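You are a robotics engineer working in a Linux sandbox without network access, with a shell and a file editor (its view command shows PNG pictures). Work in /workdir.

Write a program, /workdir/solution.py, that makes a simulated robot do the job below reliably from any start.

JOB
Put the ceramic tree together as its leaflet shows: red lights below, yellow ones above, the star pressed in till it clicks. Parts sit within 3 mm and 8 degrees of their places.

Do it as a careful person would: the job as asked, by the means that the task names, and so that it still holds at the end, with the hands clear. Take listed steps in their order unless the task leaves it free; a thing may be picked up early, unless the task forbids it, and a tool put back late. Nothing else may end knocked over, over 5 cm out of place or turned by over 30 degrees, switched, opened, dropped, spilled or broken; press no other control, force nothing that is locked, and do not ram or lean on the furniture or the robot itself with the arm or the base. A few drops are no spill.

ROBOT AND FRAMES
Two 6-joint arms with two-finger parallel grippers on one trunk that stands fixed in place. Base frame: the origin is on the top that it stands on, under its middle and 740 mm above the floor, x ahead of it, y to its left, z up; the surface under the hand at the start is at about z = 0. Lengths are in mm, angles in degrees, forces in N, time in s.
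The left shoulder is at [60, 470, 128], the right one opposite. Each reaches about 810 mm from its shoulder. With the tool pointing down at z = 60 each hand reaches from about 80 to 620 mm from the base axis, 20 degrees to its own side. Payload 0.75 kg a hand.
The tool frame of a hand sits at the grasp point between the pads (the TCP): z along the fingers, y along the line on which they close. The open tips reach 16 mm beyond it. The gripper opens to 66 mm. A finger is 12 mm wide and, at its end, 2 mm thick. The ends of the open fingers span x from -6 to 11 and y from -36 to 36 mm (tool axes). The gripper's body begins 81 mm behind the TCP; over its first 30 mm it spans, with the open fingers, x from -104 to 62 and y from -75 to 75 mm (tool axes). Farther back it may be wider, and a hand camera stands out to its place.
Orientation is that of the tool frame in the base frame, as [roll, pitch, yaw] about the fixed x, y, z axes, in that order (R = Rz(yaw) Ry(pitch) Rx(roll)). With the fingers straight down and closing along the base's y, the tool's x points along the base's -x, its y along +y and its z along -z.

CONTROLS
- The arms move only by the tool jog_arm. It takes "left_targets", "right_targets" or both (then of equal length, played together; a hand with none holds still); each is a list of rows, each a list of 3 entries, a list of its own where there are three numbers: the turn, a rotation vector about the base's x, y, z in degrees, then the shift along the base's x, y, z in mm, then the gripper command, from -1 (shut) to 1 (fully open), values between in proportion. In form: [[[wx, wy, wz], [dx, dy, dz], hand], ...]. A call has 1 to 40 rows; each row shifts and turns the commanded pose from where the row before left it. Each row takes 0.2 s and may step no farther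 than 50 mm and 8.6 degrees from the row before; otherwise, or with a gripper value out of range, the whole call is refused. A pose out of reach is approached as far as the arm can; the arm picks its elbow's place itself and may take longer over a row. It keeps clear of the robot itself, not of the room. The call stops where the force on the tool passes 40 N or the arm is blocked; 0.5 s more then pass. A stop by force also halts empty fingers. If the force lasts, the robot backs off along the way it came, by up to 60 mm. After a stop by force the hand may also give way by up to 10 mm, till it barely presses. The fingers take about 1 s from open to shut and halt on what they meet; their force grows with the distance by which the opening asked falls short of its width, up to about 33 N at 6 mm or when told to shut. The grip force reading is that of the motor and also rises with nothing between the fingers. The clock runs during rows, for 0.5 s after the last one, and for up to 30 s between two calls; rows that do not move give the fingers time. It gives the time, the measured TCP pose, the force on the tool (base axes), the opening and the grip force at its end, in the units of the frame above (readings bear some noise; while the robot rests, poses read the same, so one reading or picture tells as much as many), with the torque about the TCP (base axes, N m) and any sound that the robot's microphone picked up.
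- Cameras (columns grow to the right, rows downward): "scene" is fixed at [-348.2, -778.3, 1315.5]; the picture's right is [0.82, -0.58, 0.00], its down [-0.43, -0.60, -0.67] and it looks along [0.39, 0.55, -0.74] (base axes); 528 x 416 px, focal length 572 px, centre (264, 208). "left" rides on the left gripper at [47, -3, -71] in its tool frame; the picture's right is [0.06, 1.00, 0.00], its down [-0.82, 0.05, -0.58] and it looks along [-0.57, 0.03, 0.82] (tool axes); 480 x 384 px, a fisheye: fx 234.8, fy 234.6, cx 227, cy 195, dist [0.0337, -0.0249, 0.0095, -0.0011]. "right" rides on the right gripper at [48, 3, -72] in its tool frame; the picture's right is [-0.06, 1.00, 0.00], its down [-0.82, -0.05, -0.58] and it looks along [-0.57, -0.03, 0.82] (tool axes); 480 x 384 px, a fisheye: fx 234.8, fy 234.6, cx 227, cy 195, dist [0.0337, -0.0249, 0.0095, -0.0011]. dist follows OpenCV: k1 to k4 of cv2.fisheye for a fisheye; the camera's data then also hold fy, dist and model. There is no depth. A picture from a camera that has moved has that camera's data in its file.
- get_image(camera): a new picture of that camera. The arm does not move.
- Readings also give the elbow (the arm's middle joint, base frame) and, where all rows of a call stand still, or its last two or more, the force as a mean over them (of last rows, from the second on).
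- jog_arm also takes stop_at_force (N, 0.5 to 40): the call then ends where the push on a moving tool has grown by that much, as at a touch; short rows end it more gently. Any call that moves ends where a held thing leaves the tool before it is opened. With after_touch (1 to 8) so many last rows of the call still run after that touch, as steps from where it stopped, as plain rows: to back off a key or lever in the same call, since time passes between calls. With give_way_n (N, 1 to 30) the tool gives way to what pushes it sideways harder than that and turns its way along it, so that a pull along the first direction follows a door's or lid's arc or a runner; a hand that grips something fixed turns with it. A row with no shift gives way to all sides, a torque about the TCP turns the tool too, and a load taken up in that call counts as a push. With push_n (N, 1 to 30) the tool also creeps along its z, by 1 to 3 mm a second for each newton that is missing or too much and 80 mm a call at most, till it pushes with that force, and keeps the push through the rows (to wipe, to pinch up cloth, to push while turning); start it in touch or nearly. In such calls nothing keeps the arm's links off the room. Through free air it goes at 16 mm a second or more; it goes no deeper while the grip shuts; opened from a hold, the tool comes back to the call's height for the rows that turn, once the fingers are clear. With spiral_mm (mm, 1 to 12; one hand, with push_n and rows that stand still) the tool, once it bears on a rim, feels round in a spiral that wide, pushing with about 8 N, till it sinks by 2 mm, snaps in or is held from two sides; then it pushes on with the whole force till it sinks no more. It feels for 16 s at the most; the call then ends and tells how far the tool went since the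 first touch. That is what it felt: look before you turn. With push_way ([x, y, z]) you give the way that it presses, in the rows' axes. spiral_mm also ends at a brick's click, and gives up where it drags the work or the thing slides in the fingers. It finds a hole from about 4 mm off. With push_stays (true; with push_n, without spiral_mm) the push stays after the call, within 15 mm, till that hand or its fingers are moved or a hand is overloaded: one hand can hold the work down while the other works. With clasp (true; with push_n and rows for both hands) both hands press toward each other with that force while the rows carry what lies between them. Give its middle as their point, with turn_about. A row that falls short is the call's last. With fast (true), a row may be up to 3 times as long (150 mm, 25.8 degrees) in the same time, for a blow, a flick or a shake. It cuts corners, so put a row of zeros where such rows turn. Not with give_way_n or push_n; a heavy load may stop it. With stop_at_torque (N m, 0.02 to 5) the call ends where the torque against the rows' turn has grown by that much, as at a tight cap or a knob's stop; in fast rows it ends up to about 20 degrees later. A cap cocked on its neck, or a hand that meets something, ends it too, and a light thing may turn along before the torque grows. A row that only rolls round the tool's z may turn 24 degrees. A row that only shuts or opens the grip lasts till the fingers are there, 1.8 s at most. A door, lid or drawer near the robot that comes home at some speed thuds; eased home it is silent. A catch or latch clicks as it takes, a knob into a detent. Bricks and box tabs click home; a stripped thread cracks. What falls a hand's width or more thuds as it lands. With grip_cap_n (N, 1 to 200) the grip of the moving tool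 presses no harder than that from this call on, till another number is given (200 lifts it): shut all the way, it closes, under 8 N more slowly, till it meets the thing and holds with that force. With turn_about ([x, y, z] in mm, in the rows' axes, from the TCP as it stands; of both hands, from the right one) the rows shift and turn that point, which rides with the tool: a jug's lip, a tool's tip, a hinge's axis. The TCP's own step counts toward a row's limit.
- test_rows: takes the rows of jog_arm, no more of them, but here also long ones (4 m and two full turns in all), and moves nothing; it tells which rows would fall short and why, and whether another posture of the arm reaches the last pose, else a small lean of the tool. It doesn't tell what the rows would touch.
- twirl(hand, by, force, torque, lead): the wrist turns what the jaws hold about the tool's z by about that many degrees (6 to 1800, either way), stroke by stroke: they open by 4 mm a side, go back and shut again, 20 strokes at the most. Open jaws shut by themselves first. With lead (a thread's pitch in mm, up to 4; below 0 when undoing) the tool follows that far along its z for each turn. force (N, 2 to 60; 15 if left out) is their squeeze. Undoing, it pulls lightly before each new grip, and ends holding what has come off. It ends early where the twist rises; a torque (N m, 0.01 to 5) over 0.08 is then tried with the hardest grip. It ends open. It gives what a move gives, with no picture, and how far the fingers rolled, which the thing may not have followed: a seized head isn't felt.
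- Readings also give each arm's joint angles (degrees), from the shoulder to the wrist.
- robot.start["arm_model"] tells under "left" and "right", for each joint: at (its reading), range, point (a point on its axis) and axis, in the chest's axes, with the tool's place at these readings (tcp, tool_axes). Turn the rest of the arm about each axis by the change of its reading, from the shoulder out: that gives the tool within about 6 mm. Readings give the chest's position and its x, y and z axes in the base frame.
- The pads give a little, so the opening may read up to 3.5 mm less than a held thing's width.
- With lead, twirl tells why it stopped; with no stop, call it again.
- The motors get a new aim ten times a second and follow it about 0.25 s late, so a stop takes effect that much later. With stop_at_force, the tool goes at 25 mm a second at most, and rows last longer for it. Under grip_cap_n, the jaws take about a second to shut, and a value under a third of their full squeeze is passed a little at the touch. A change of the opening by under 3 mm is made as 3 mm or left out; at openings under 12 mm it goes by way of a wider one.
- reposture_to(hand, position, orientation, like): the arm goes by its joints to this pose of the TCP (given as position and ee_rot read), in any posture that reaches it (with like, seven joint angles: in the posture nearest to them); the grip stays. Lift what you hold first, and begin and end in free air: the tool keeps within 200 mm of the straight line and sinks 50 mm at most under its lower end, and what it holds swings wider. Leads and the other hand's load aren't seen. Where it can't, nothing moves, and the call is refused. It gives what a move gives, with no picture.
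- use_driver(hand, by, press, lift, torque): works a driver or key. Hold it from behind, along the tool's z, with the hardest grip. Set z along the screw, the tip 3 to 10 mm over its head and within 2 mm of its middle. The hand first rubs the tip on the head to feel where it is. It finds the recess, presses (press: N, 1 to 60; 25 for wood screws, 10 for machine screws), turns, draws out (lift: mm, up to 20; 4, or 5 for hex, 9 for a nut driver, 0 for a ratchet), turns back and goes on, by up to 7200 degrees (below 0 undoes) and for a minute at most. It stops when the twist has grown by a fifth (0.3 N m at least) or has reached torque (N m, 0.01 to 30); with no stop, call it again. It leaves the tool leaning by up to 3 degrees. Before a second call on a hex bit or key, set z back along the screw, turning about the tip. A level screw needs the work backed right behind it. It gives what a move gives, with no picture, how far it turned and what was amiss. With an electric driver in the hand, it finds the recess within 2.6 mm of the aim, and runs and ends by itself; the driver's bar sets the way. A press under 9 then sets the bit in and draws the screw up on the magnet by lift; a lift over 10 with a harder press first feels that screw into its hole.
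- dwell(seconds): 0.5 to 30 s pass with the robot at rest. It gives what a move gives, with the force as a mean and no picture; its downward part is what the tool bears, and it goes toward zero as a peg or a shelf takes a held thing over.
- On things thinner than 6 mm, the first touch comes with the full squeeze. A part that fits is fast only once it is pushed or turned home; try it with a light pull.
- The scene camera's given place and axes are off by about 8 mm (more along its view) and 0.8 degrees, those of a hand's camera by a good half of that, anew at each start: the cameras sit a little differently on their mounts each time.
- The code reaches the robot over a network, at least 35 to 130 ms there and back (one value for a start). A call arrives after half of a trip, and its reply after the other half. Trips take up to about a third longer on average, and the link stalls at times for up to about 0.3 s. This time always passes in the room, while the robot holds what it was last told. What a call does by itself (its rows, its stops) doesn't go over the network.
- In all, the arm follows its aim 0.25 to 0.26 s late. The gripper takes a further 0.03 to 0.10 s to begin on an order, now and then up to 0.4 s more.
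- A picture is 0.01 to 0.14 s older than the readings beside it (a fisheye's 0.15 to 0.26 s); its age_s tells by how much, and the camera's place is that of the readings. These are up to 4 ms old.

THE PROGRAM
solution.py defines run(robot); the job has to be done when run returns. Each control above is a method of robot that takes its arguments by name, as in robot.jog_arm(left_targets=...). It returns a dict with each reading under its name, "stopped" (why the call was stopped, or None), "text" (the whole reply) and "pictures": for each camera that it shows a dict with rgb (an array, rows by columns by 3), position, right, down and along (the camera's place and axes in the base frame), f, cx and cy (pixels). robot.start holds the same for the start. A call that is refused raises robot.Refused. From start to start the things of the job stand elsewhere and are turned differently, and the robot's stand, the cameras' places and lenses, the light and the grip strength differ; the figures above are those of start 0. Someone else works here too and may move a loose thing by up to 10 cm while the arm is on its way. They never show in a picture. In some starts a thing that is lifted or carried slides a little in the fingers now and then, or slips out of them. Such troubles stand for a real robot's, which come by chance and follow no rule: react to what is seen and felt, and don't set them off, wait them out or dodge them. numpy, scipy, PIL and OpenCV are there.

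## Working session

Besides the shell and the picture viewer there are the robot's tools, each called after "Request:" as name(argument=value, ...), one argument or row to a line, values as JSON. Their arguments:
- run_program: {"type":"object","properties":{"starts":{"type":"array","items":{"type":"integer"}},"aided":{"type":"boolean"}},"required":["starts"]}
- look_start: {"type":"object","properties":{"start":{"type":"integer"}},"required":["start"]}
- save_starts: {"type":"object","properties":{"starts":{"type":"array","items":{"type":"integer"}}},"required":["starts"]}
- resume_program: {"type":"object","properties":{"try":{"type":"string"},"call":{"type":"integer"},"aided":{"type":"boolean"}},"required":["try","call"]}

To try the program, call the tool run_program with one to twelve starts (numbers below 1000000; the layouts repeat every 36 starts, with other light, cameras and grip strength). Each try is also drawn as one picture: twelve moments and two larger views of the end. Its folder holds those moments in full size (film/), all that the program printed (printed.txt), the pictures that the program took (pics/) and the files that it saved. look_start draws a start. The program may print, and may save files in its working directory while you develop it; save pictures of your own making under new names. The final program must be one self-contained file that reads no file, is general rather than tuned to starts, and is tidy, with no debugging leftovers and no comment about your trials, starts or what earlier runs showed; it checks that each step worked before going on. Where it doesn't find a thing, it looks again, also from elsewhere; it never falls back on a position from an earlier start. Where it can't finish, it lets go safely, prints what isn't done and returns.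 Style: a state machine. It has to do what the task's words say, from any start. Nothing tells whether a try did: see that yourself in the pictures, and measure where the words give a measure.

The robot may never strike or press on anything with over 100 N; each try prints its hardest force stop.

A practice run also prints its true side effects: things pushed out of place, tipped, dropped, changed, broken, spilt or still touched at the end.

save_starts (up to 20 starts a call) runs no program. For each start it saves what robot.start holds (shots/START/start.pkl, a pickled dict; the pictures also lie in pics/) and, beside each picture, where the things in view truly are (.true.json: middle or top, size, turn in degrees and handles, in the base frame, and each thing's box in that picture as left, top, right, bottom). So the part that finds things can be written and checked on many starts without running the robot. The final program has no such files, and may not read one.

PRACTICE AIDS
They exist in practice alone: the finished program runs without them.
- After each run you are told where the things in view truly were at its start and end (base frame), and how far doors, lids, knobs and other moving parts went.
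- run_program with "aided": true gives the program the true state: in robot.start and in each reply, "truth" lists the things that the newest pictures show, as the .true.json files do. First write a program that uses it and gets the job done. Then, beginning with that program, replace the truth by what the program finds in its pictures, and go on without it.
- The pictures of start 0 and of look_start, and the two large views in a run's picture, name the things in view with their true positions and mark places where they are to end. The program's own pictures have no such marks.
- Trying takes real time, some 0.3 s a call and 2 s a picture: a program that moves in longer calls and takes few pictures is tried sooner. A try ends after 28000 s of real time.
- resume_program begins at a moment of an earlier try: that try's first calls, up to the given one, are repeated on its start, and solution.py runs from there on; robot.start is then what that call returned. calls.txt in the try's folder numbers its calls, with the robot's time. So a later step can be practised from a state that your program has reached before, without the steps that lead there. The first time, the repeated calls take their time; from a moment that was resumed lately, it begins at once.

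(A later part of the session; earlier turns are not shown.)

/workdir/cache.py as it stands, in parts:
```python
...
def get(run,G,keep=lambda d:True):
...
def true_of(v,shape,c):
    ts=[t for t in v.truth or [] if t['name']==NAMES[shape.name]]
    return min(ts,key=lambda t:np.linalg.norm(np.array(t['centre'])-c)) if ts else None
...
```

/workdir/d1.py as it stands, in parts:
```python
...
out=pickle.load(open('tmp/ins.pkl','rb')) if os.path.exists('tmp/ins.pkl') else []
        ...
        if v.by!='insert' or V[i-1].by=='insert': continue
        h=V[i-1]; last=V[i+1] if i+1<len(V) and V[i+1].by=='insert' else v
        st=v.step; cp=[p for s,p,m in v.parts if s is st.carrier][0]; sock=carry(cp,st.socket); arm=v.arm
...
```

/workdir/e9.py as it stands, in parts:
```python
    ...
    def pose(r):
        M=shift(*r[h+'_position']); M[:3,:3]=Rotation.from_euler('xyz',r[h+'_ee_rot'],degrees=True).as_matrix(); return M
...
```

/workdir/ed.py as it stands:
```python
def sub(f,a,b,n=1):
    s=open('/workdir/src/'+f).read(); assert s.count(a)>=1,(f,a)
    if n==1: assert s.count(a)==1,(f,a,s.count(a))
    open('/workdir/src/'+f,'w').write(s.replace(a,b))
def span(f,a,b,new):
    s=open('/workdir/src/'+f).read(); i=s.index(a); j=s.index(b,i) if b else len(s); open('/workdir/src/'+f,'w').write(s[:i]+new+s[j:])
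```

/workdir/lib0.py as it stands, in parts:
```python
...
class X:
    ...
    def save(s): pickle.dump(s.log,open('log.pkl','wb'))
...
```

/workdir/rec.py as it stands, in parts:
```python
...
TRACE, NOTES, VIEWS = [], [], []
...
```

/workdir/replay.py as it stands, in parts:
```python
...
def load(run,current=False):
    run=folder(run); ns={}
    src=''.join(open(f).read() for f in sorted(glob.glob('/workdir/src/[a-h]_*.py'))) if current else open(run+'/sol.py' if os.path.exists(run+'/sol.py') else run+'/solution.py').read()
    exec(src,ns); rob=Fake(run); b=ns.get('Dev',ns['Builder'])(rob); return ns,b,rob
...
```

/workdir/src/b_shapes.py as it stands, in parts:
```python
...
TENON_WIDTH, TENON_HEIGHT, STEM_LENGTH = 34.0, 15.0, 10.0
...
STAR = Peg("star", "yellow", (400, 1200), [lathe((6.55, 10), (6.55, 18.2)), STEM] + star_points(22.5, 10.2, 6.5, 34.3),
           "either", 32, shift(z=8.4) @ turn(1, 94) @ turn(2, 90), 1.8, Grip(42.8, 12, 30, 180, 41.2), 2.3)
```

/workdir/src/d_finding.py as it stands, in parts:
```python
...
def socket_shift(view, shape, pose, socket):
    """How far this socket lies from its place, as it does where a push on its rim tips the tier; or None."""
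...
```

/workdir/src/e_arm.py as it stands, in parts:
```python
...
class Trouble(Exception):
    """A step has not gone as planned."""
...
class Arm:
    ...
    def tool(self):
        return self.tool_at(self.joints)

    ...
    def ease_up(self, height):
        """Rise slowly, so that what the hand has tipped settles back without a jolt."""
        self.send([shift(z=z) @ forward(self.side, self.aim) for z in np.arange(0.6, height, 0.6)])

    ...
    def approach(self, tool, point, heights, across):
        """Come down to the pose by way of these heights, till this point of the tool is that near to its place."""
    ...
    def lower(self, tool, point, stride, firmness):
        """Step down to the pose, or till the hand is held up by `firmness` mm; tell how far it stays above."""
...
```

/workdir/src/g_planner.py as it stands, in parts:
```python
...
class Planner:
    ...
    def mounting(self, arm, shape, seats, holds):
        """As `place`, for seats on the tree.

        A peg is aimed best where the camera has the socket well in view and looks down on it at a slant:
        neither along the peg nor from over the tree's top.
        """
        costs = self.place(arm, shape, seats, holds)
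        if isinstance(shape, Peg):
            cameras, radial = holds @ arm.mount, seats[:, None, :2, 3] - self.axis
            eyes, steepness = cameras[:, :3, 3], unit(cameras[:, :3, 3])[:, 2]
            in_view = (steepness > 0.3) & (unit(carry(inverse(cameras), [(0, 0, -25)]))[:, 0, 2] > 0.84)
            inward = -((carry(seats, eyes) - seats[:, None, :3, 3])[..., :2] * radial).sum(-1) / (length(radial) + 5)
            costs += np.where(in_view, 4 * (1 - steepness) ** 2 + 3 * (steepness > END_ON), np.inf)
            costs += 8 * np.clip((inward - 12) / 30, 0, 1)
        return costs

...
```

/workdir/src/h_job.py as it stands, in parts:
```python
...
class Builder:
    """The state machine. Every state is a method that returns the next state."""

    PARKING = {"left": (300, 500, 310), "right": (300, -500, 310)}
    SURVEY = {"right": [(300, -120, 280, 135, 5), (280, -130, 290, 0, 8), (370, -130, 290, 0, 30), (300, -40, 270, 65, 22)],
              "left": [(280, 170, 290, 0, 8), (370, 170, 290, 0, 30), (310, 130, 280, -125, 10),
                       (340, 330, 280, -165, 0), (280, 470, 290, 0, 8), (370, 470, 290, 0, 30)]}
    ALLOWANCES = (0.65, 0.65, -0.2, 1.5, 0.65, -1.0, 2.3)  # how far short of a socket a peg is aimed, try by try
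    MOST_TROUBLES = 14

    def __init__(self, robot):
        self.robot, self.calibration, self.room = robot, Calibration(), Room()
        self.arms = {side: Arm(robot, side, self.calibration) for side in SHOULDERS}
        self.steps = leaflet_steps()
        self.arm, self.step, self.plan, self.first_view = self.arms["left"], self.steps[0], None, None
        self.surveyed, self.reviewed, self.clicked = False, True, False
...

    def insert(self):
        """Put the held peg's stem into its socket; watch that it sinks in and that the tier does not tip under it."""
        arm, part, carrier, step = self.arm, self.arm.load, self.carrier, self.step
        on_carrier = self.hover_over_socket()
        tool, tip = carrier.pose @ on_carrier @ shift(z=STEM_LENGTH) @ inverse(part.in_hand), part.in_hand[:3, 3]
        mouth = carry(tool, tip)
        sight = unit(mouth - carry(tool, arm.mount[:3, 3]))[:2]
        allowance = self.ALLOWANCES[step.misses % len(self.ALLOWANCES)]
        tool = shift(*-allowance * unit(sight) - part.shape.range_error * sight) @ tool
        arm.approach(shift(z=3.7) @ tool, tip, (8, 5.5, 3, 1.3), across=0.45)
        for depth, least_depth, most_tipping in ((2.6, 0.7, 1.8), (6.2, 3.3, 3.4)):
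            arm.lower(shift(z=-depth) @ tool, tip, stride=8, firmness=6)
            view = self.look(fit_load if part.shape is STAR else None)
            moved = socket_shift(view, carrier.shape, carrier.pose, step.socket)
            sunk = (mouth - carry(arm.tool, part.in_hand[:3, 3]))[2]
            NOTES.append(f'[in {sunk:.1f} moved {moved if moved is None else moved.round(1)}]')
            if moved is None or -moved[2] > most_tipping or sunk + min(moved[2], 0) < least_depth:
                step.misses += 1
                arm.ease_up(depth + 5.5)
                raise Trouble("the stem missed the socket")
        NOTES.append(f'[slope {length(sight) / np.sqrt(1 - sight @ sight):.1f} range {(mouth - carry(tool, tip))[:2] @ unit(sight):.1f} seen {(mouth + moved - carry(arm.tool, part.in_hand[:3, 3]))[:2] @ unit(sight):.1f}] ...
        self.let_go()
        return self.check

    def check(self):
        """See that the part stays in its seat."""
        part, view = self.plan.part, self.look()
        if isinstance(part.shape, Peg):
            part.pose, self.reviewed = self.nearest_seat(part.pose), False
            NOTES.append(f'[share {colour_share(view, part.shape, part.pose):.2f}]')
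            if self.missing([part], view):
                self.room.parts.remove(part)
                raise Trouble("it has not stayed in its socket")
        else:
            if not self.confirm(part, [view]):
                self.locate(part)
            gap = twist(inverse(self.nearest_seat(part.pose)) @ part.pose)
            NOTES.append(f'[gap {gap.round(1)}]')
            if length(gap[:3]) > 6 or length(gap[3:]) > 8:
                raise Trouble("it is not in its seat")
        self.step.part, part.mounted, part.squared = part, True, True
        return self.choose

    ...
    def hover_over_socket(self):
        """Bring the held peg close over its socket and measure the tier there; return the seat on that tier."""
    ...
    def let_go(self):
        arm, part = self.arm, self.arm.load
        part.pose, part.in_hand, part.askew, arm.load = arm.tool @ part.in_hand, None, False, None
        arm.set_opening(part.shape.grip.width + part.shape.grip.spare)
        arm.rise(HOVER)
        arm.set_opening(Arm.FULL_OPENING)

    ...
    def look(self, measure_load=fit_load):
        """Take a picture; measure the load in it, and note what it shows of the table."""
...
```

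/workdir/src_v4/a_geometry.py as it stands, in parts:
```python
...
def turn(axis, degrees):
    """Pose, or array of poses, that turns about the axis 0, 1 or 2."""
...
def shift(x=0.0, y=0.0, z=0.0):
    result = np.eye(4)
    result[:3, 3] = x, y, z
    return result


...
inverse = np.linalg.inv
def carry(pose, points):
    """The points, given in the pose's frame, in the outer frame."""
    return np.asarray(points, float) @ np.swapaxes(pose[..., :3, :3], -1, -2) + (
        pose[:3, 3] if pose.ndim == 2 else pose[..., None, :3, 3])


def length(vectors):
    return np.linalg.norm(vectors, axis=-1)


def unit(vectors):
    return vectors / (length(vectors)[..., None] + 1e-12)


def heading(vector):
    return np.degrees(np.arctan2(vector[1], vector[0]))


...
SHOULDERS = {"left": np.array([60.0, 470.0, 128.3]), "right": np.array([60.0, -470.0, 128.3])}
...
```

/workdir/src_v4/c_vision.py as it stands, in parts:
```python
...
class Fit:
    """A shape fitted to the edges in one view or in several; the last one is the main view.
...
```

View /workdir/tmp/a.png

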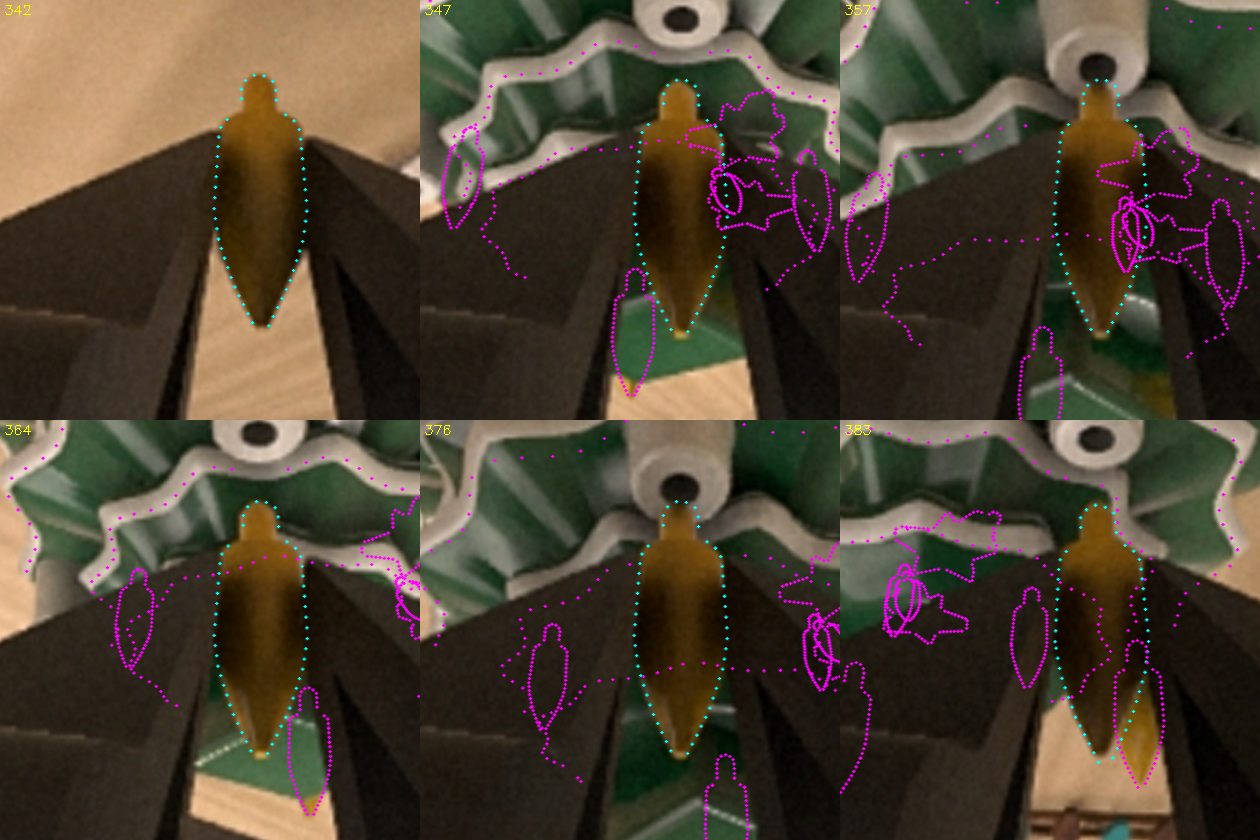

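```bash
cd /workdir && export OMP_NUM_THREADS=1 OPENBLAS_NUM_THREADS=1; python3 d1.py 020_start{2,22,34,7,9} 2>&1 | tail -1; python3 - <<'E'
import pickle,numpy as np
np.set_printoptions(precision=1,suppress=True,linewidth=200)
D=pickle.load(open('tmp/ins.pkl','rb'))
for i,d in enumerate(D):
    if (not d['ok'] or (i and not D[i-1]['ok'])) and d['moved'] is not None:
        g=d['tip']-d['moved']; print(d['run'],d['call'],d['shape'][:3],d['side'][0],'ok ' if d['ok'] else 'BAD',f"slope {d['slope']:.2f} tip-socket",g,'tipped',d['moved'][2].round(1),'' if d['ok'] else f"predicts {-g[2]*d['slope']:.1f}")
E
cat > d10.py <<'E'
"""height error of the hand where it grasps, against reach; and the bias seen at the socket"""
from cache import *
G={'NOTES':[]}; exec(''.join(open(f).read() for f in sorted(glob.glob('src/[a-h]_*.py'))),G); globals().update(G)
D=pickle.load(open('tmp/ins.pkl','rb')); out=[]
for run in sorted({d['run'] for d in D}):
    V=list(get(run,G,lambda d:d['by'] in('grasp','locate') ))
    for d in D:
        if d['run']!=run or d['shape']=='star' or d['moved'] is None: continue
        k=max(i for i,v in enumerate(V) if v.call<d['hover'] and v.by=='grasp' and v.load is None); hov,first=V[k],V[k-1]; lift=V[k+1] if k+1<len(V) and V[k+1].load else None
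        if lift is None or first.by!='locate': continue
        sh=lift.load; held=lift.tool@lift.before; pose=min((p for s,p,m in hov.parts if s is sh),key=lambda p:length((p-held)[:2,3]))
        f=Fit([first,hov],sh,pose,(3,3,5,.5,.5,6),(9,6,4,2)); f1=Fit(hov,sh,pose,(2,2,.3,.5,.5,6)); f2=Fit(hov,sh,pose,(5,5,5,.3,.3,6)); t=true_of(lift,sh,carry(held,(0,0,19)))
        a=(lift.tool@lift.in_hand-held)[:3,3]; A=turn(2,heading((held-lift.camera)[:3,3]))[:3,:3]
        out.append((d['slope'],(d['moved']-d['tip'])[0],d['ok'],length((held[:2,3]-SHOULDERS[lift.arm.side][:2])),f.pose[2,3],f2.pose[2,3],(carry(held,(0,0,19.1))-t['centre'])[2] if t else 0,*(a@A)[[0,2]],int(run[:3]),int(run[9:]),d['call']))
np.save('tmp/h.npy',out)
E
python3 d10.py; python3 - <<'E'
import numpy as np
np.set_printoptions(precision=2,suppress=True,linewidth=200)
H=np.load('/workdir/tmp/h.npy'); E=H[(H[:,0]>0.8)&(H[:,2]>0)]; print(len(E))
for j,n in ((3,'reach'),(4,'two-view z'),(5,'one-view z'),(6,'true z err'),(7,'refit along'),(8,'refit z')): print(n,E[:,j].mean().round(2),E[:,j].std().round(2),np.corrcoef(E[:,1],E[:,j])[0,1].round(2))
print(H[(H[:,2]==0)&(H[:,0]>.5)])
E
```

```text
249
021_start10 372 yel l BAD slope 1.32 tip-socket [-3.5  0.   0.2] tipped -2.7 predicts -0.2
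021_start10 395 yel l BAD slope 1.32 tip-socket [ 1.8 -0.2  1.3] tipped -5.5 predicts -1.7
021_start10 413 yel l BAD slope 1.31 tip-socket [-1.2 -1.8  0.4] tipped -2.7 predicts -0.5
021_start10 429 yel l BAD slope 1.28 tip-socket [-3.2  0.7  0.4] tipped -0.3 predicts -0.5
021_start10 446 yel l ok  slope 1.30 tip-socket [-1.5 -0.3 -7.1] tipped 0.1 
021_start10 520 yel r BAD slope 1.25 tip-socket [-1.4  0.1 -2. ] tipped -0.2 predicts 2.5
021_start10 538 yel r BAD slope 1.32 tip-socket [-1.7 -0.  -1.6] tipped -2.1 predicts 2.1
021_start10 557 yel r ok  slope 1.26 tip-socket [-0.5  0.1 -7. ] tipped 0.1 
023_start10 398 yel r BAD slope 1.25 tip-socket [ 0.2  2.1 -0.2] tipped -2.4 predicts 0.2
023_start10 417 yel r BAD slope 1.26 tip-socket [-2.4  0.6 -0.4] tipped -2.3 predicts 0.5
023_start10 433 yel r ok  slope 1.24 tip-socket [-0.5  0.  -9.2] tipped 0.6 
023_start27 521 sta l BAD slope 0.77 tip-socket [-2.4  1.7  0.5] tipped -0.1 predicts -0.4
023_start27 543 sta l BAD slope 0.78 tip-socket [-2.9  0.8  0.2] tipped 0.2 predicts -0.1
023_start27 562 sta l ok  slope 0.77 tip-socket [-0.8 -0.5 -5.6] tipped -0.4 
025_start13 194 red l BAD slope 0.09 tip-socket [-2.9  2.   3.2] tipped -5.9 predicts -0.3
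025_start13 209 red l ok  slope 0.08 tip-socket [-0.8 -0.3 -3.3] tipped -0.4 
025_start20 495 sta l BAD slope 0.47 tip-socket [-2.1  1.2  0.6] tipped -0.2 predicts -0.3
025_start20 515 sta l BAD slope 0.52 tip-socket [-3.7 -0.3 -0.3] tipped 0.9 predicts 0.2
025_start20 644 sta l BAD slope 0.48 tip-socket [-3.3  0.2  0.7] tipped -0.1 predicts -0.3
025_start21 92 red r ok  slope 0.59 tip-socket [-1.5 -0.2 -5.2] tipped -0.6 
025_start3 259 red r BAD slope 0.19 tip-socket [-0.3 -1.  -6.2] tipped 0.4 predicts 1.2
025_start3 334 red l ok  slope 0.53 tip-socket [-0.9  0.1 -6.8] tipped 0.0 
025_start3 450 yel r BAD slope 0.21 tip-socket [-1.5  0.4 -6.6] tipped 0.2 predicts 1.4
025_start3 495 yel l ok  slope 1.16 tip-socket [-1.5 -0.3 -6.3] tipped 0.6 
026_start28 357 yel l BAD slope 1.18 tip-socket [-0.6  0.4  2.5] tipped -4.7 predicts -2.9
026_start28 376 yel l BAD slope 1.18 tip-socket [-0.4  0.2  2.8] tipped -5.5 predicts -3.4
026_start28 395 yel l BAD slope 1.23 tip-socket [ 1.6 -0.4  3.9] tipped -6.6 predicts -4.7
020_start2 91 red l ok  slope 0.20 tip-socket [ 0.6 -0.3 -5.6] tipped 0.4 
020_start22 520 sta l BAD slope 0.84 tip-socket [-2.1 -0.3 -4.9] tipped -0.1 predicts 4.1
020_start22 566 sta l ok  slope 0.72 tip-socket [-2.2 -0.1 -5.9] tipped -0.4 
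92
reach 485.5 132.0 0.08
two-view z -0.91 1.28 -0.18
one-view z -0.28 1.27 -0.19
true z err -0.16 0.55 0.23
refit along 0.1 0.64 -0.15
refit z -0.26 0.53 -0.02
[[  1.32   3.48   0.   292.31  -0.26   0.53   0.14  -0.55   0.35  21.    10.   372.  ]
 [  1.32  -1.81   0.   292.31  -0.26   0.53   0.14  -0.55   0.35  21.    10.   395.  ]
 [  1.31   1.24   0.   292.31  -0.26   0.53   0.14  -0.55   0.35  21.    10.   413.  ]
 [  1.28   3.18   0.   292.31  -0.26   0.53   0.14  -0.55   0.35  21.    10.   429.  ]
 [  1.25   1.4    0.   479.33   0.64   1.66  -0.92  -1.6    1.    21.    10.   520.  ]
 [  1.32   1.67   0.   479.33   0.64   1.66  -0.92  -1.6    1.    21.    10.   538.  ]
 [  1.25  -0.23   0.   478.13  -0.03  -0.68  -0.37   0.38   0.31  23.    10.   398.  ]
 [  1.26   2.42   0.   478.13  -0.03  -0.68  -0.37   0.38   0.31  23.    10.   417.  ]
 [  1.18   0.56   0.   659.02  -1.92  -1.43  -0.42   1.19  -0.53  26.    28.   357.  ]
 [  1.18   0.36   0.   659.02  -1.92  -1.43  -0.42   1.19  -0.53  26.    28.   376.  ]
 [  1.23  -1.59   0.   659.02  -1.92  -1.43  -0.42   1.19  -0.53  26.    28.   395.  ]]
```

```bash
cd /workdir && export OMP_NUM_THREADS=1 OPENBLAS_NUM_THREADS=1; python3 - <<'E'
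from ed import *
span('h_job.py','    def insert(self):','    def check(self):','''    def insert(self):
        """Put the held peg's stem into its socket; watch that it sinks in and that the tier does not tip under it.

        Where the stem comes down on the rim, the height of that touch tells how far from the camera it really is.
        """
        arm, part, carrier, step = self.arm, self.arm.load, self.carrier, self.step
        on_carrier = self.hover_over_socket()
        tool, tip = carrier.pose @ on_carrier @ shift(z=STEM_LENGTH) @ inverse(part.in_hand), part.in_hand[:3, 3]
        mouth = carry(tool, tip)
        sight = unit(mouth - carry(tool, arm.mount[:3, 3]))
        allowance = self.ALLOWANCES[step.misses % len(self.ALLOWANCES)]
        tool = shift(*-allowance * unit(sight[:2]) - part.shape.range_error * sight[:2]) @ tool
        arm.approach(shift(z=3.7) @ tool, tip, (8, 5.5, 3, 1.3), across=0.45)
        for depth in (1.7, 4.0, 6.4):
            arm.lower(shift(z=-depth) @ tool, tip, stride=8, firmness=6)
            view = self.look(fit_load if part.shape is STAR else None)
            moved = socket_shift(view, carrier.shape, carrier.pose, step.socket)
            NOTES.append(f'[in {(mouth - carry(arm.tool, part.in_hand[:3, 3]))[2]:.1f} {moved if moved is None else moved[2].round(1)}]')
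            if moved is not None:
                sunk = (mouth + moved - carry(arm.tool, part.in_hand[:3, 3]))[2]
                if sunk > 0.75 * depth - 1.4 and -moved[2] < 1.2 + 0.25 * depth:
                    continue
                farther = 0.8 * np.clip(-sunk - 0.5, -1, 3) / -sight[2]
                part.in_hand = shift(*farther * unit(tip - arm.mount[:3, 3])) @ part.in_hand
                NOTES.append(f'[farther {farther:.1f}]')
            step.misses += 1
            arm.ease_up(depth + 5.5)
            raise Trouble("the stem missed the socket")
        NOTES.append(f'[slope {length(sight[:2]) / -sight[2]:.1f} range {(mouth - carry(tool, tip))[:2] @ unit(sight[:2]):.1f} seen {(mouth + moved - carry(arm.tool, part.in_hand[:3, 3]))[:2] @ unit(sight[:2]):.1f}]')
        self.let_go()
        return self.check

''')
sub('h_job.py','(0.65, 0.65, -0.2, 1.5, 0.65, -1.0, 2.3)','(0.65, 0.65, 0.65, -0.4, 1.7)')
sub('g_planner.py','4 * (1 - steepness) ** 2','6 * (1 - steepness) ** 2')
sub('../d1.py',"last=V[i+1] if i+1<len(V) and V[i+1].by=='insert' else v","last=[w for j,w in enumerate(V[i:i+3]) if all(u.by=='insert' for u in V[i:i+j+1])][-1]")
E
./mk.sh
```

```text
(no output)
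```

Request:
run_program(
  starts=[28,11,15,18,23,24],
  aided=true,
)

```text
start 28: the program ran to its end; ended at 1015 s after 616 calls; force stops 0; side effects: none; picture: runs/027_start28/film.png
truly, at the start (base frame, mm): tree base middle [319.0, 193.0, 26.0], turned 103.0 degrees; large tree tier middle [395.0, 459.0, 33.0], turned -86.0 degrees; red peg light middle [229.0, -104.0, 19.0], turned -20.0 degrees; red peg light middle [361.0, -160.0, 19.0], turned 14.0 degrees; red peg light middle [366.0, -218.0, 19.0], turned 67.0 degrees; red peg light middle [445.0, -21.0, 19.0], turned -57.0 degrees; medium tree tier middle [486.0, 80.0, 31.0], turned 80.0 degrees; yellow peg light middle [106.0, -73.0, 19.0], turned 69.0 degrees; yellow peg light middle [197.0, 233.0, 19.0], turned -40.0 degrees; yellow peg light middle [281.0, 54.0, 19.0], turned 83.0 degrees; yellow peg light middle [503.0, -24.0, 19.0], turned -134.0 degrees; small tree tier middle [471.0, 292.0, 30.0], turned 59.0 degrees; star middle [386.0, -34.0, 6.0], turned -14.0 degrees; peg block middle [290.0, -75.0, 8.0], turned -90.0 degrees; long brown ray middle [286.0, -316.0, 14.0], turned 88.0 degrees; long brown ray middle [379.0, -316.0, 14.0], turned 90.0 degrees
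truly, at the end (base frame, mm): tree base middle [346.0, 119.0, 26.0], turned 104.0 degrees; large tree tier middle [346.0, 120.0, 69.0], turned -166.0 degrees; red peg light middle [269.0, 101.0, 72.0], turned 8.0 degrees; red peg light middle [422.0, 140.0, 72.0], turned -56.0 degrees; red peg light middle [326.0, 197.0, 72.0], turned 112.0 degrees; red peg light middle [365.0, 44.0, 72.0], turned 40.0 degrees; medium tree tier middle [346.0, 120.0, 117.0], turned -74.0 degrees; yellow peg light middle [372.0, 166.0, 122.0], turned 129.0 degrees; yellow peg light middle [300.0, 146.0, 122.0], turned 69.0 degrees; yellow peg light middle [392.0, 94.0, 122.0], turned 54.0 degrees; yellow peg light middle [319.0, 74.0, 122.0], turned -108.0 degrees; small tree tier middle [345.0, 120.0, 162.0], turned 16.0 degrees; star middle [345.0, 120.0, 211.0], turned -165.0 degrees; clock back middle [366.0, -580.0, 28.0], turned -90.0 degrees; short teal ray middle [332.0, -330.0, 14.0], turned 88.0 degrees; long brown ray middle [286.0, -316.0, 14.0], turned 88.0 degrees
The tree is put together.

start 11: the program ran to its end; ended at 700 s after 381 calls; force stops 0; side effects: none; picture: runs/027_start11/film.png
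truly, at the start (base frame, mm): tree base middle [286.0, 254.0, 26.0], turned -90.0 degrees; large tree tier middle [267.0, 445.0, 33.0], turned 166.0 degrees; red peg light middle [378.0, 130.0, 19.0], turned 18.0 degrees; red peg light middle [500.0, 212.0, 19.0], turned -164.0 degrees; red peg light middle [198.0, 151.0, 19.0], turned -34.0 degrees; red peg light middle [444.0, -4.0, 19.0], turned -171.0 degrees; medium tree tier middle [468.0, 107.0, 31.0], turned -92.0 degrees; yellow peg light middle [502.0, -57.0, 19.0], turned 10.0 degrees; yellow peg light middle [492.0, 3.0, 19.0], turned 74.0 degrees; yellow peg light middle [217.0, -38.0, 19.0], turned 40.0 degrees; yellow peg light middle [217.0, 94.0, 19.0], turned -153.0 degrees; small tree tier middle [471.0, 390.0, 30.0], turned -45.0 degrees; star middle [386.0, -80.0, 6.0], turned 89.0 degrees; peg block middle [290.0, 25.0, 8.0], turned -90.0 degrees; long brown ray middle [285.0, -216.0, 14.0], turned 88.0 degrees; short teal ray middle [332.0, -230.0, 14.0], turned 88.0 degrees
truly, at the end (base frame, mm): tree base middle [286.0, 254.0, 26.0], turned -90.0 degrees; large tree tier middle [286.0, 254.0, 69.0], turned 90.0 degrees; red peg light middle [207.0, 254.0, 72.0], turned -156.0 degrees; red peg light middle [365.0, 254.0, 72.0], turned 97.0 degrees; red peg light middle [286.0, 175.0, 72.0], turned 157.0 degrees; red peg light middle [286.0, 333.0, 72.0], turned 105.0 degrees; medium tree tier middle [286.0, 255.0, 117.0], turned -90.0 degrees; yellow peg light middle [502.0, -57.0, 19.0], turned 10.0 degrees; yellow peg light middle [492.0, 3.0, 19.0], turned 74.0 degrees; yellow peg light middle [217.0, -38.0, 19.0], turned 40.0 degrees; yellow peg light middle [217.0, 94.0,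 19.0], turned -153.0 degrees; small tree tier middle [471.0, 390.0, 30.0], turned -45.0 degrees; star middle [386.0, -80.0, 6.0], turned 89.0 degrees; clock back middle [365.0, -480.0, 28.0], turned -90.0 degrees; short teal ray middle [332.0, -230.0, 14.0], turned 88.0 degrees; clock dial middle [445.0, -715.0, 7.0], turned -115.0 degrees
red light: the stem missed the socket
medium tier: the left arm stopped: stopped in row 1 (left hand): the held thing left the tool; the commanded pose is now the measured one
the medium tier has slipped out of the fingers
medium tier: found no medium tier
medium tier: found no medium tier
medium tier: found no medium tier
Not done: medium tier not in place, yellow light not in place, yellow light not in place, yellow light not in place, yellow light not in place, small tier not in place, star not in place, star not pressed in.

start 15: the program ran to its end; ended at 978 s after 556 calls; force stops 0; side effects: none; picture: runs/027_start15/film.png
truly, at the start (base frame, mm): tree base middle [190.0, 296.0, 26.0], turned 54.0 degrees; large tree tier middle [267.0, 540.0, 33.0], turned 155.0 degrees; red peg light middle [356.0, 308.0, 19.0], turned 112.0 degrees; red peg light middle [108.0, 72.0, 19.0], turned 178.0 degrees; red peg light middle [373.0, 270.0, 19.0], turned 14.0 degrees; red peg light middle [66.0, 63.0, 19.0], turned -26.0 degrees; medium tree tier middle [488.0, 68.0, 31.0], turned -76.0 degrees; yellow peg light middle [280.0, 171.0, 19.0], turned -9.0 degrees; yellow peg light middle [447.0, 237.0, 19.0], turned 89.0 degrees; yellow peg light middle [217.0, -33.0, 19.0], turned -174.0 degrees; yellow peg light middle [306.0, 211.0, 19.0], turned -47.0 degrees; small tree tier middle [467.0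, 429.0, 30.0], turned -77.0 degrees; star middle [372.0, 88.0, 6.0], turned 164.0 degrees; clock back middle [365.0, -480.0, 28.0], turned -90.0 degrees; clock leaflet middle [674.0, -510.0, 133.0], turned -90.0 degrees; short teal ray middle [426.0, -230.0, 14.0], turned 90.0 degrees
truly, at the end (base frame, mm): large tree tier middle [190.0, 297.0, 69.0], turned 144.0 degrees; red peg light middle [253.0, 250.0, 72.0], turned -86.0 degrees; red peg light middle [236.0, 360.0, 72.0], turned -163.0 degrees; red peg light middle [143.0, 233.0, 72.0], turned -58.0 degrees; red peg light middle [126.0, 343.0, 72.0], turned -100.0 degrees; medium tree tier middle [190.0, 296.0, 117.0], turned -126.0 degrees; yellow peg light middle [138.0, 288.0, 122.0], turned -51.0 degrees; yellow peg light middle [182.0, 349.0, 122.0], turned 90.0 degrees; yellow peg light middle [243.0, 305.0, 122.0], turned -35.0 degrees; yellow peg light middle [198.0, 244.0, 122.0], turned 172.0 degrees; small tree tier middle [190.0, 296.0, 162.0], turned -36.0 degrees; star middle [190.0, 296.0, 211.0], turned -36.0 degrees; clock back middle [365.0, -480.0, 28.0], turned -90.0 degrees; short teal ray middle [332.0, -230.0, 14.0], turned 88.0 degrees; clock dial middle [445.0, -715.0, 7.0], turned -115.0 degrees; long brown ray middle [285.0, -216.0, 14.0], turned 88.0 degrees
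The tree is put together.

start 18: the program ran to its end; ended at 1121 s after 586 calls; force stops 0; side effects: none; picture: runs/027_start18/film.png
truly, at the start (base frame, mm): tree base middle [245.0, 282.0, 26.0], turned 126.0 degrees; large tree tier middle [244.0, 608.0, 33.0], turned -82.0 degrees; red peg light middle [186.0, 60.0, 19.0], turned -132.0 degrees; red peg light middle [423.0, 332.0, 19.0], turned -68.0 degrees; red peg light middle [499.0, 4.0, 19.0], turned 53.0 degrees; medium tree tier middle [453.0, 132.0, 31.0], turned 13.0 degrees; yellow peg light middle [379.0, 407.0, 19.0], turned -151.0 degrees; yellow peg light middle [390.0, -20.0, 19.0], turned 102.0 degrees; yellow peg light middle [374.0, 273.0, 19.0], turned -178.0 degrees; small tree tier middle [475.0, 417.0, 30.0], turned -76.0 degrees; star middle [170.0, 134.0, 6.0], turned -95.0 degrees; clock back middle [365.0, -430.0, 28.0], turned -90.0 degrees; clock dial middle [445.0, -665.0, 7.0], turned -115.0 degrees; clock leaflet middle [674.0, -460.0, 133.0], turned -90.0 degrees; short teal ray middle [426.0, -180.0, 14.0], turned 90.0 degrees; short teal ray middle [332.0, -180.0, 14.0], turned 88.0 degrees
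truly, at the end (base frame, mm): large tree tier middle [245.0, 282.0, 69.0], turned -145.0 degrees; red peg light middle [309.0, 328.0, 72.0], turned 59.0 degrees; red peg light middle [199.0, 347.0, 72.0], turned -98.0 degrees; red peg light middle [180.0, 237.0, 72.0], turned 87.0 degrees; medium tree tier middle [245.0, 282.0, 117.0], turned 35.0 degrees; yellow peg light middle [253.0, 334.0, 122.0], turned 117.0 degrees; yellow peg light middle [192.0, 291.0, 122.0], turned -177.0 degrees; small tree tier middle [244.0, 281.0, 162.0], turned -55.0 degrees; star middle [244.0, 281.0, 211.0], turned 126.0 degrees; clock back middle [365.0, -430.0, 28.0], turned -90.0 degrees; clock dial middle [445.0, -665.0, 7.0], turned -115.0 degrees; short teal ray middle [332.0, -180.0, 14.0], turned 88.0 degrees; long brown ray middle [285.0, -166.0, 14.0], turned 88.0 degrees; clock leaflet middle [674.0, -460.0, 133.0], turned -90.0 degrees
large tier: cannot make out the base
large tier: cannot make out the base
large tier: cannot make out the base
large tier: cannot make out the base
The tree is put together.

start 23: the program ran to its end; ended at 940 s after 562 calls; force stops 0; side effects: none; picture: runs/027_start23/film.png
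truly, at the start (base frame, mm): tree base middle [351.0, 133.0, 26.0], turned -78.0 degrees; large tree tier middle [272.0, 329.0, 33.0], turned 176.0 degrees; red peg light middle [482.0, 116.0, 19.0], turned -131.0 degrees; red peg light middle [129.0, -225.0, 19.0], turned 84.0 degrees; red peg light middle [213.0, 186.0, 19.0], turned -27.0 degrees; red peg light middle [361.0, -2.0, 19.0], turned -97.0 degrees; medium tree tier middle [471.0, -90.0, 31.0], turned 34.0 degrees; yellow peg light middle [498.0, -250.0, 19.0], turned -47.0 degrees; yellow peg light middle [489.0, 154.0, 19.0], turned 79.0 degrees; yellow peg light middle [93.0, -39.0, 19.0], turned -120.0 degrees; yellow peg light middle [146.0, 91.0, 19.0], turned -20.0 degrees; small tree tier middle [489.0, 282.0, 30.0], turned -126.0 degrees; star middle [223.0, 115.0, 6.0], turned 132.0 degrees; peg block middle [290.0, -125.0, 8.0], turned -90.0 degrees; long brown ray middle [379.0, -366.0, 14.0], turned 90.0 degrees; long brown ray middle [285.0, -366.0, 14.0], turned 88.0 degrees
truly, at the end (base frame, mm): tree base middle [351.0, 133.0, 26.0], turned -78.0 degrees; large tree tier middle [351.0, 133.0, 69.0], turned 102.0 degrees; red peg light middle [428.0, 150.0, 72.0], turned 146.0 degrees; red peg light middle [367.0, 55.0, 72.0], turned 5.0 degrees; red peg light middle [273.0, 116.0, 72.0], turned -15.0 degrees; red peg light middle [333.0, 210.0, 72.0], turned 167.0 degrees; medium tree tier middle [350.0, 132.0, 117.0], turned 13.0 degrees; yellow peg light middle [322.0, 87.0, 122.0], turned 25.0 degrees; yellow peg light middle [395.0, 105.0, 122.0], turned 61.0 degrees; yellow peg light middle [306.0, 161.0, 122.0], turned -7.0 degrees; small tree tier middle [350.0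, 133.0, 162.0], turned -77.0 degrees; star middle [350.0, 133.0, 211.0], turned 14.0 degrees; short teal ray middle [332.0, -380.0, 14.0], turned 88.0 degrees; long brown ray middle [285.0, -366.0, 14.0], turned 88.0 degrees; long brown ray middle [379.0, -366.0, 14.0], turned 90.0 degrees; clock back middle [365.0, -630.0, 28.0], turned -90.0 degrees
The tree is put together.

start 24: the program ran to its end; ended at 732 s after 375 calls; force stops 0; side effects: none; picture: runs/027_start24/film.png
truly, at the start (base frame, mm): tree base middle [313.0, 174.0, 26.0], turned -114.0 degrees; large tree tier middle [372.0, 428.0, 33.0], turned 21.0 degrees; red peg light middle [433.0, 89.0, 19.0], turned -2.0 degrees; red peg light middle [155.0, 86.0, 19.0], turned -177.0 degrees; red peg light middle [390.0, -168.0, 19.0], turned -79.0 degrees; red peg light middle [387.0, -234.0, 19.0], turned 51.0 degrees; medium tree tier middle [455.0, -42.0, 31.0], turned -33.0 degrees; yellow peg light middle [496.0, 129.0, 19.0], turned -5.0 degrees; yellow peg light middle [162.0, 6.0, 19.0], turned -131.0 degrees; yellow peg light middle [185.0, 64.0, 19.0], turned 61.0 degrees; small tree tier middle [489.0, 233.0, 30.0], turned 24.0 degrees; star middle [108.0, 24.0, 6.0], turned -18.0 degrees; peg block middle [290.0, -125.0, 8.0], turned -90.0 degrees; long brown ray middle [379.0, -366.0, 14.0], turned 90.0 degrees; long brown ray middle [286.0, -366.0, 14.0], turned 88.0 degrees; short teal ray middle [332.0, -380.0, 14.0], turned 88.0 degrees
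truly, at the end (base frame, mm): large tree tier middle [313.0, 175.0, 69.0], turned -24.0 degrees; red peg light middle [385.0, 143.0, 72.0], turned -175.0 degrees; medium tree tier middle [351.0, 46.0, 55.0], turned 23.0 degrees; yellow peg light middle [496.0, 129.0, 19.0], turned -5.0 degrees; small tree tier middle [489.0, 233.0, 30.0], turned 24.0 degrees; star middle [108.0, 24.0, 6.0], turned -18.0 degrees; short teal ray middle [332.0, -380.0, 14.0], turned 88.0 degrees; long brown ray middle [286.0, -366.0, 14.0], turned 88.0 degrees; clock back middle [366.0, -630.0, 28.0], turned -90.0 degrees; long brown ray middle [379.0, -366.0, 14.0], turned 90.0 degrees; short teal ray middle [426.0, -380.0, 14.0], turned 90.0 degrees; ray rest middle [400.0, -375.0, 5.0], turned -90.0 degrees; long brown ray middle [473.0, -366.0, 14.0], turned 92.0 degrees; short teal ray middle [520.0, -380.0, 14.0], turned 92.0 degrees
medium tier: the left arm stopped: stopped in row 4 (left hand): the held thing left the tool; the commanded pose is now the measured one
the medium tier has slipped out of the fingers
medium tier: found no medium tier
medium tier: found no medium tier
medium tier: found no medium tier
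Not done: medium tier not in place, yellow light not in place, yellow light not in place, yellow light not in place, yellow light not in place, small tier not in place, star not in place, star not pressed in.
```

```bash
cd /workdir; ls; wc -l src/*; ls -d runs/* 2>/dev/null | tail; cat mk.sh sm.sh tr.sh
```

```text
__pycache__
a1.py
a2.py
a3.py
a4.py
a5.py
a6.py
a7.py
a8.py
a9.py
b1.py
b2.py
b3.py
b4.py
b5.py
ba1.py
ba2.py
c1.py
c2.py
c3.py
cache.py
cal1.py
cal2.py
cal3.py
chain.py
d1.py
d10.py
d2.py
d3.py
d4.py
d5.py
d6.py
d7.py
d8.py
d9.py
data.py
dev.py
e1.py
e2.py
e3.py
e4.py
e5.py
e6.py
e7.py
e8.py
e9.py
ed.py
fake1.py
fing1.py
geo1.py
geo2.py
geo3.py
kin.py
lib0.py
lib1.py
m1.py
m2.py
m3.py
m4.py
m5.py
m6.py
mk.sh
montage.py
off.py
p1.py
p2.py
p3.py
p4.py
pics
plan36.py
plot.py
r1.py
r2.py
r3.py
r4.py
r5.py
r6.py
r7.py
r8.py
r9.py
rec.py
replay.py
runs
shots
sm.sh
solution.py
src
src_v1
src_v2
src_v3
src_v4
start0
summ.py
t1.py
t2.py
t3.py
t4.py
tl.py
tmp
tools_view.py
tr.sh
vis0.py
x1.py
x2.py
x3.py
  200 src/a_geometry.py
  152 src/b_shapes.py
  204 src/c_vision.py
  244 src/d_finding.py
  217 src/e_arm.py
  129 src/f_room.py
  224 src/g_planner.py
  526 src/h_job.py
 1896 total
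runs/026_start20
runs/026_start28
runs/026_start6
runs/026_start8
runs/027_start11
runs/027_start15
runs/027_start18
runs/027_start23
runs/027_start24
runs/027_start28
#!/bin/bash
# mk.sh [extra.py]: development build
cd /workdir; cat src/[a-h]_*.py rec.py $1 > solution.py; python3 -m py_compile solution.py
#!/bin/bash
# sm.sh runs: troubles, risks and odd insertions
for r in "$@"; do echo "== $r"; grep -E '!!|risk|<[0-9]+ thud|search|set_down' runs/$r/trace.txt | sed -E 's/cpu [0-9.]* //; s/ +/ /g; s/\[gap \[[-0. ]*\]\]//; s/ light//; s/ tier//; s/\. / /g; s/\.\]/]/g; s/the (left|right) arm stopped: stopped in //' | cut -c1-170; grep -o 'slope [0-9.]* range [-0-9.]* seen [-0-9.]*' runs/$r/trace.txt | awk '{printf "%s:%s/%s ",$2,$4,$6}'; echo; done
#!/bin/bash
# tr.sh run from to [pattern]
grep -v -E '^ +[0-9]+ (choose|deliver)' runs/$1/trace.txt | grep -E "^ *[0-9]+ [a-z]" | awk -v a=$2 -v b=$3 '$1>=a && $1<=b' | grep -E "${4:-.}" | sed -E 's/cpu [0-9.]* //; s/ +/ /g; s/\[gap \[[-0. ]*\]\]//; s/ light//; s/ tier//' | cut -c1-200
```

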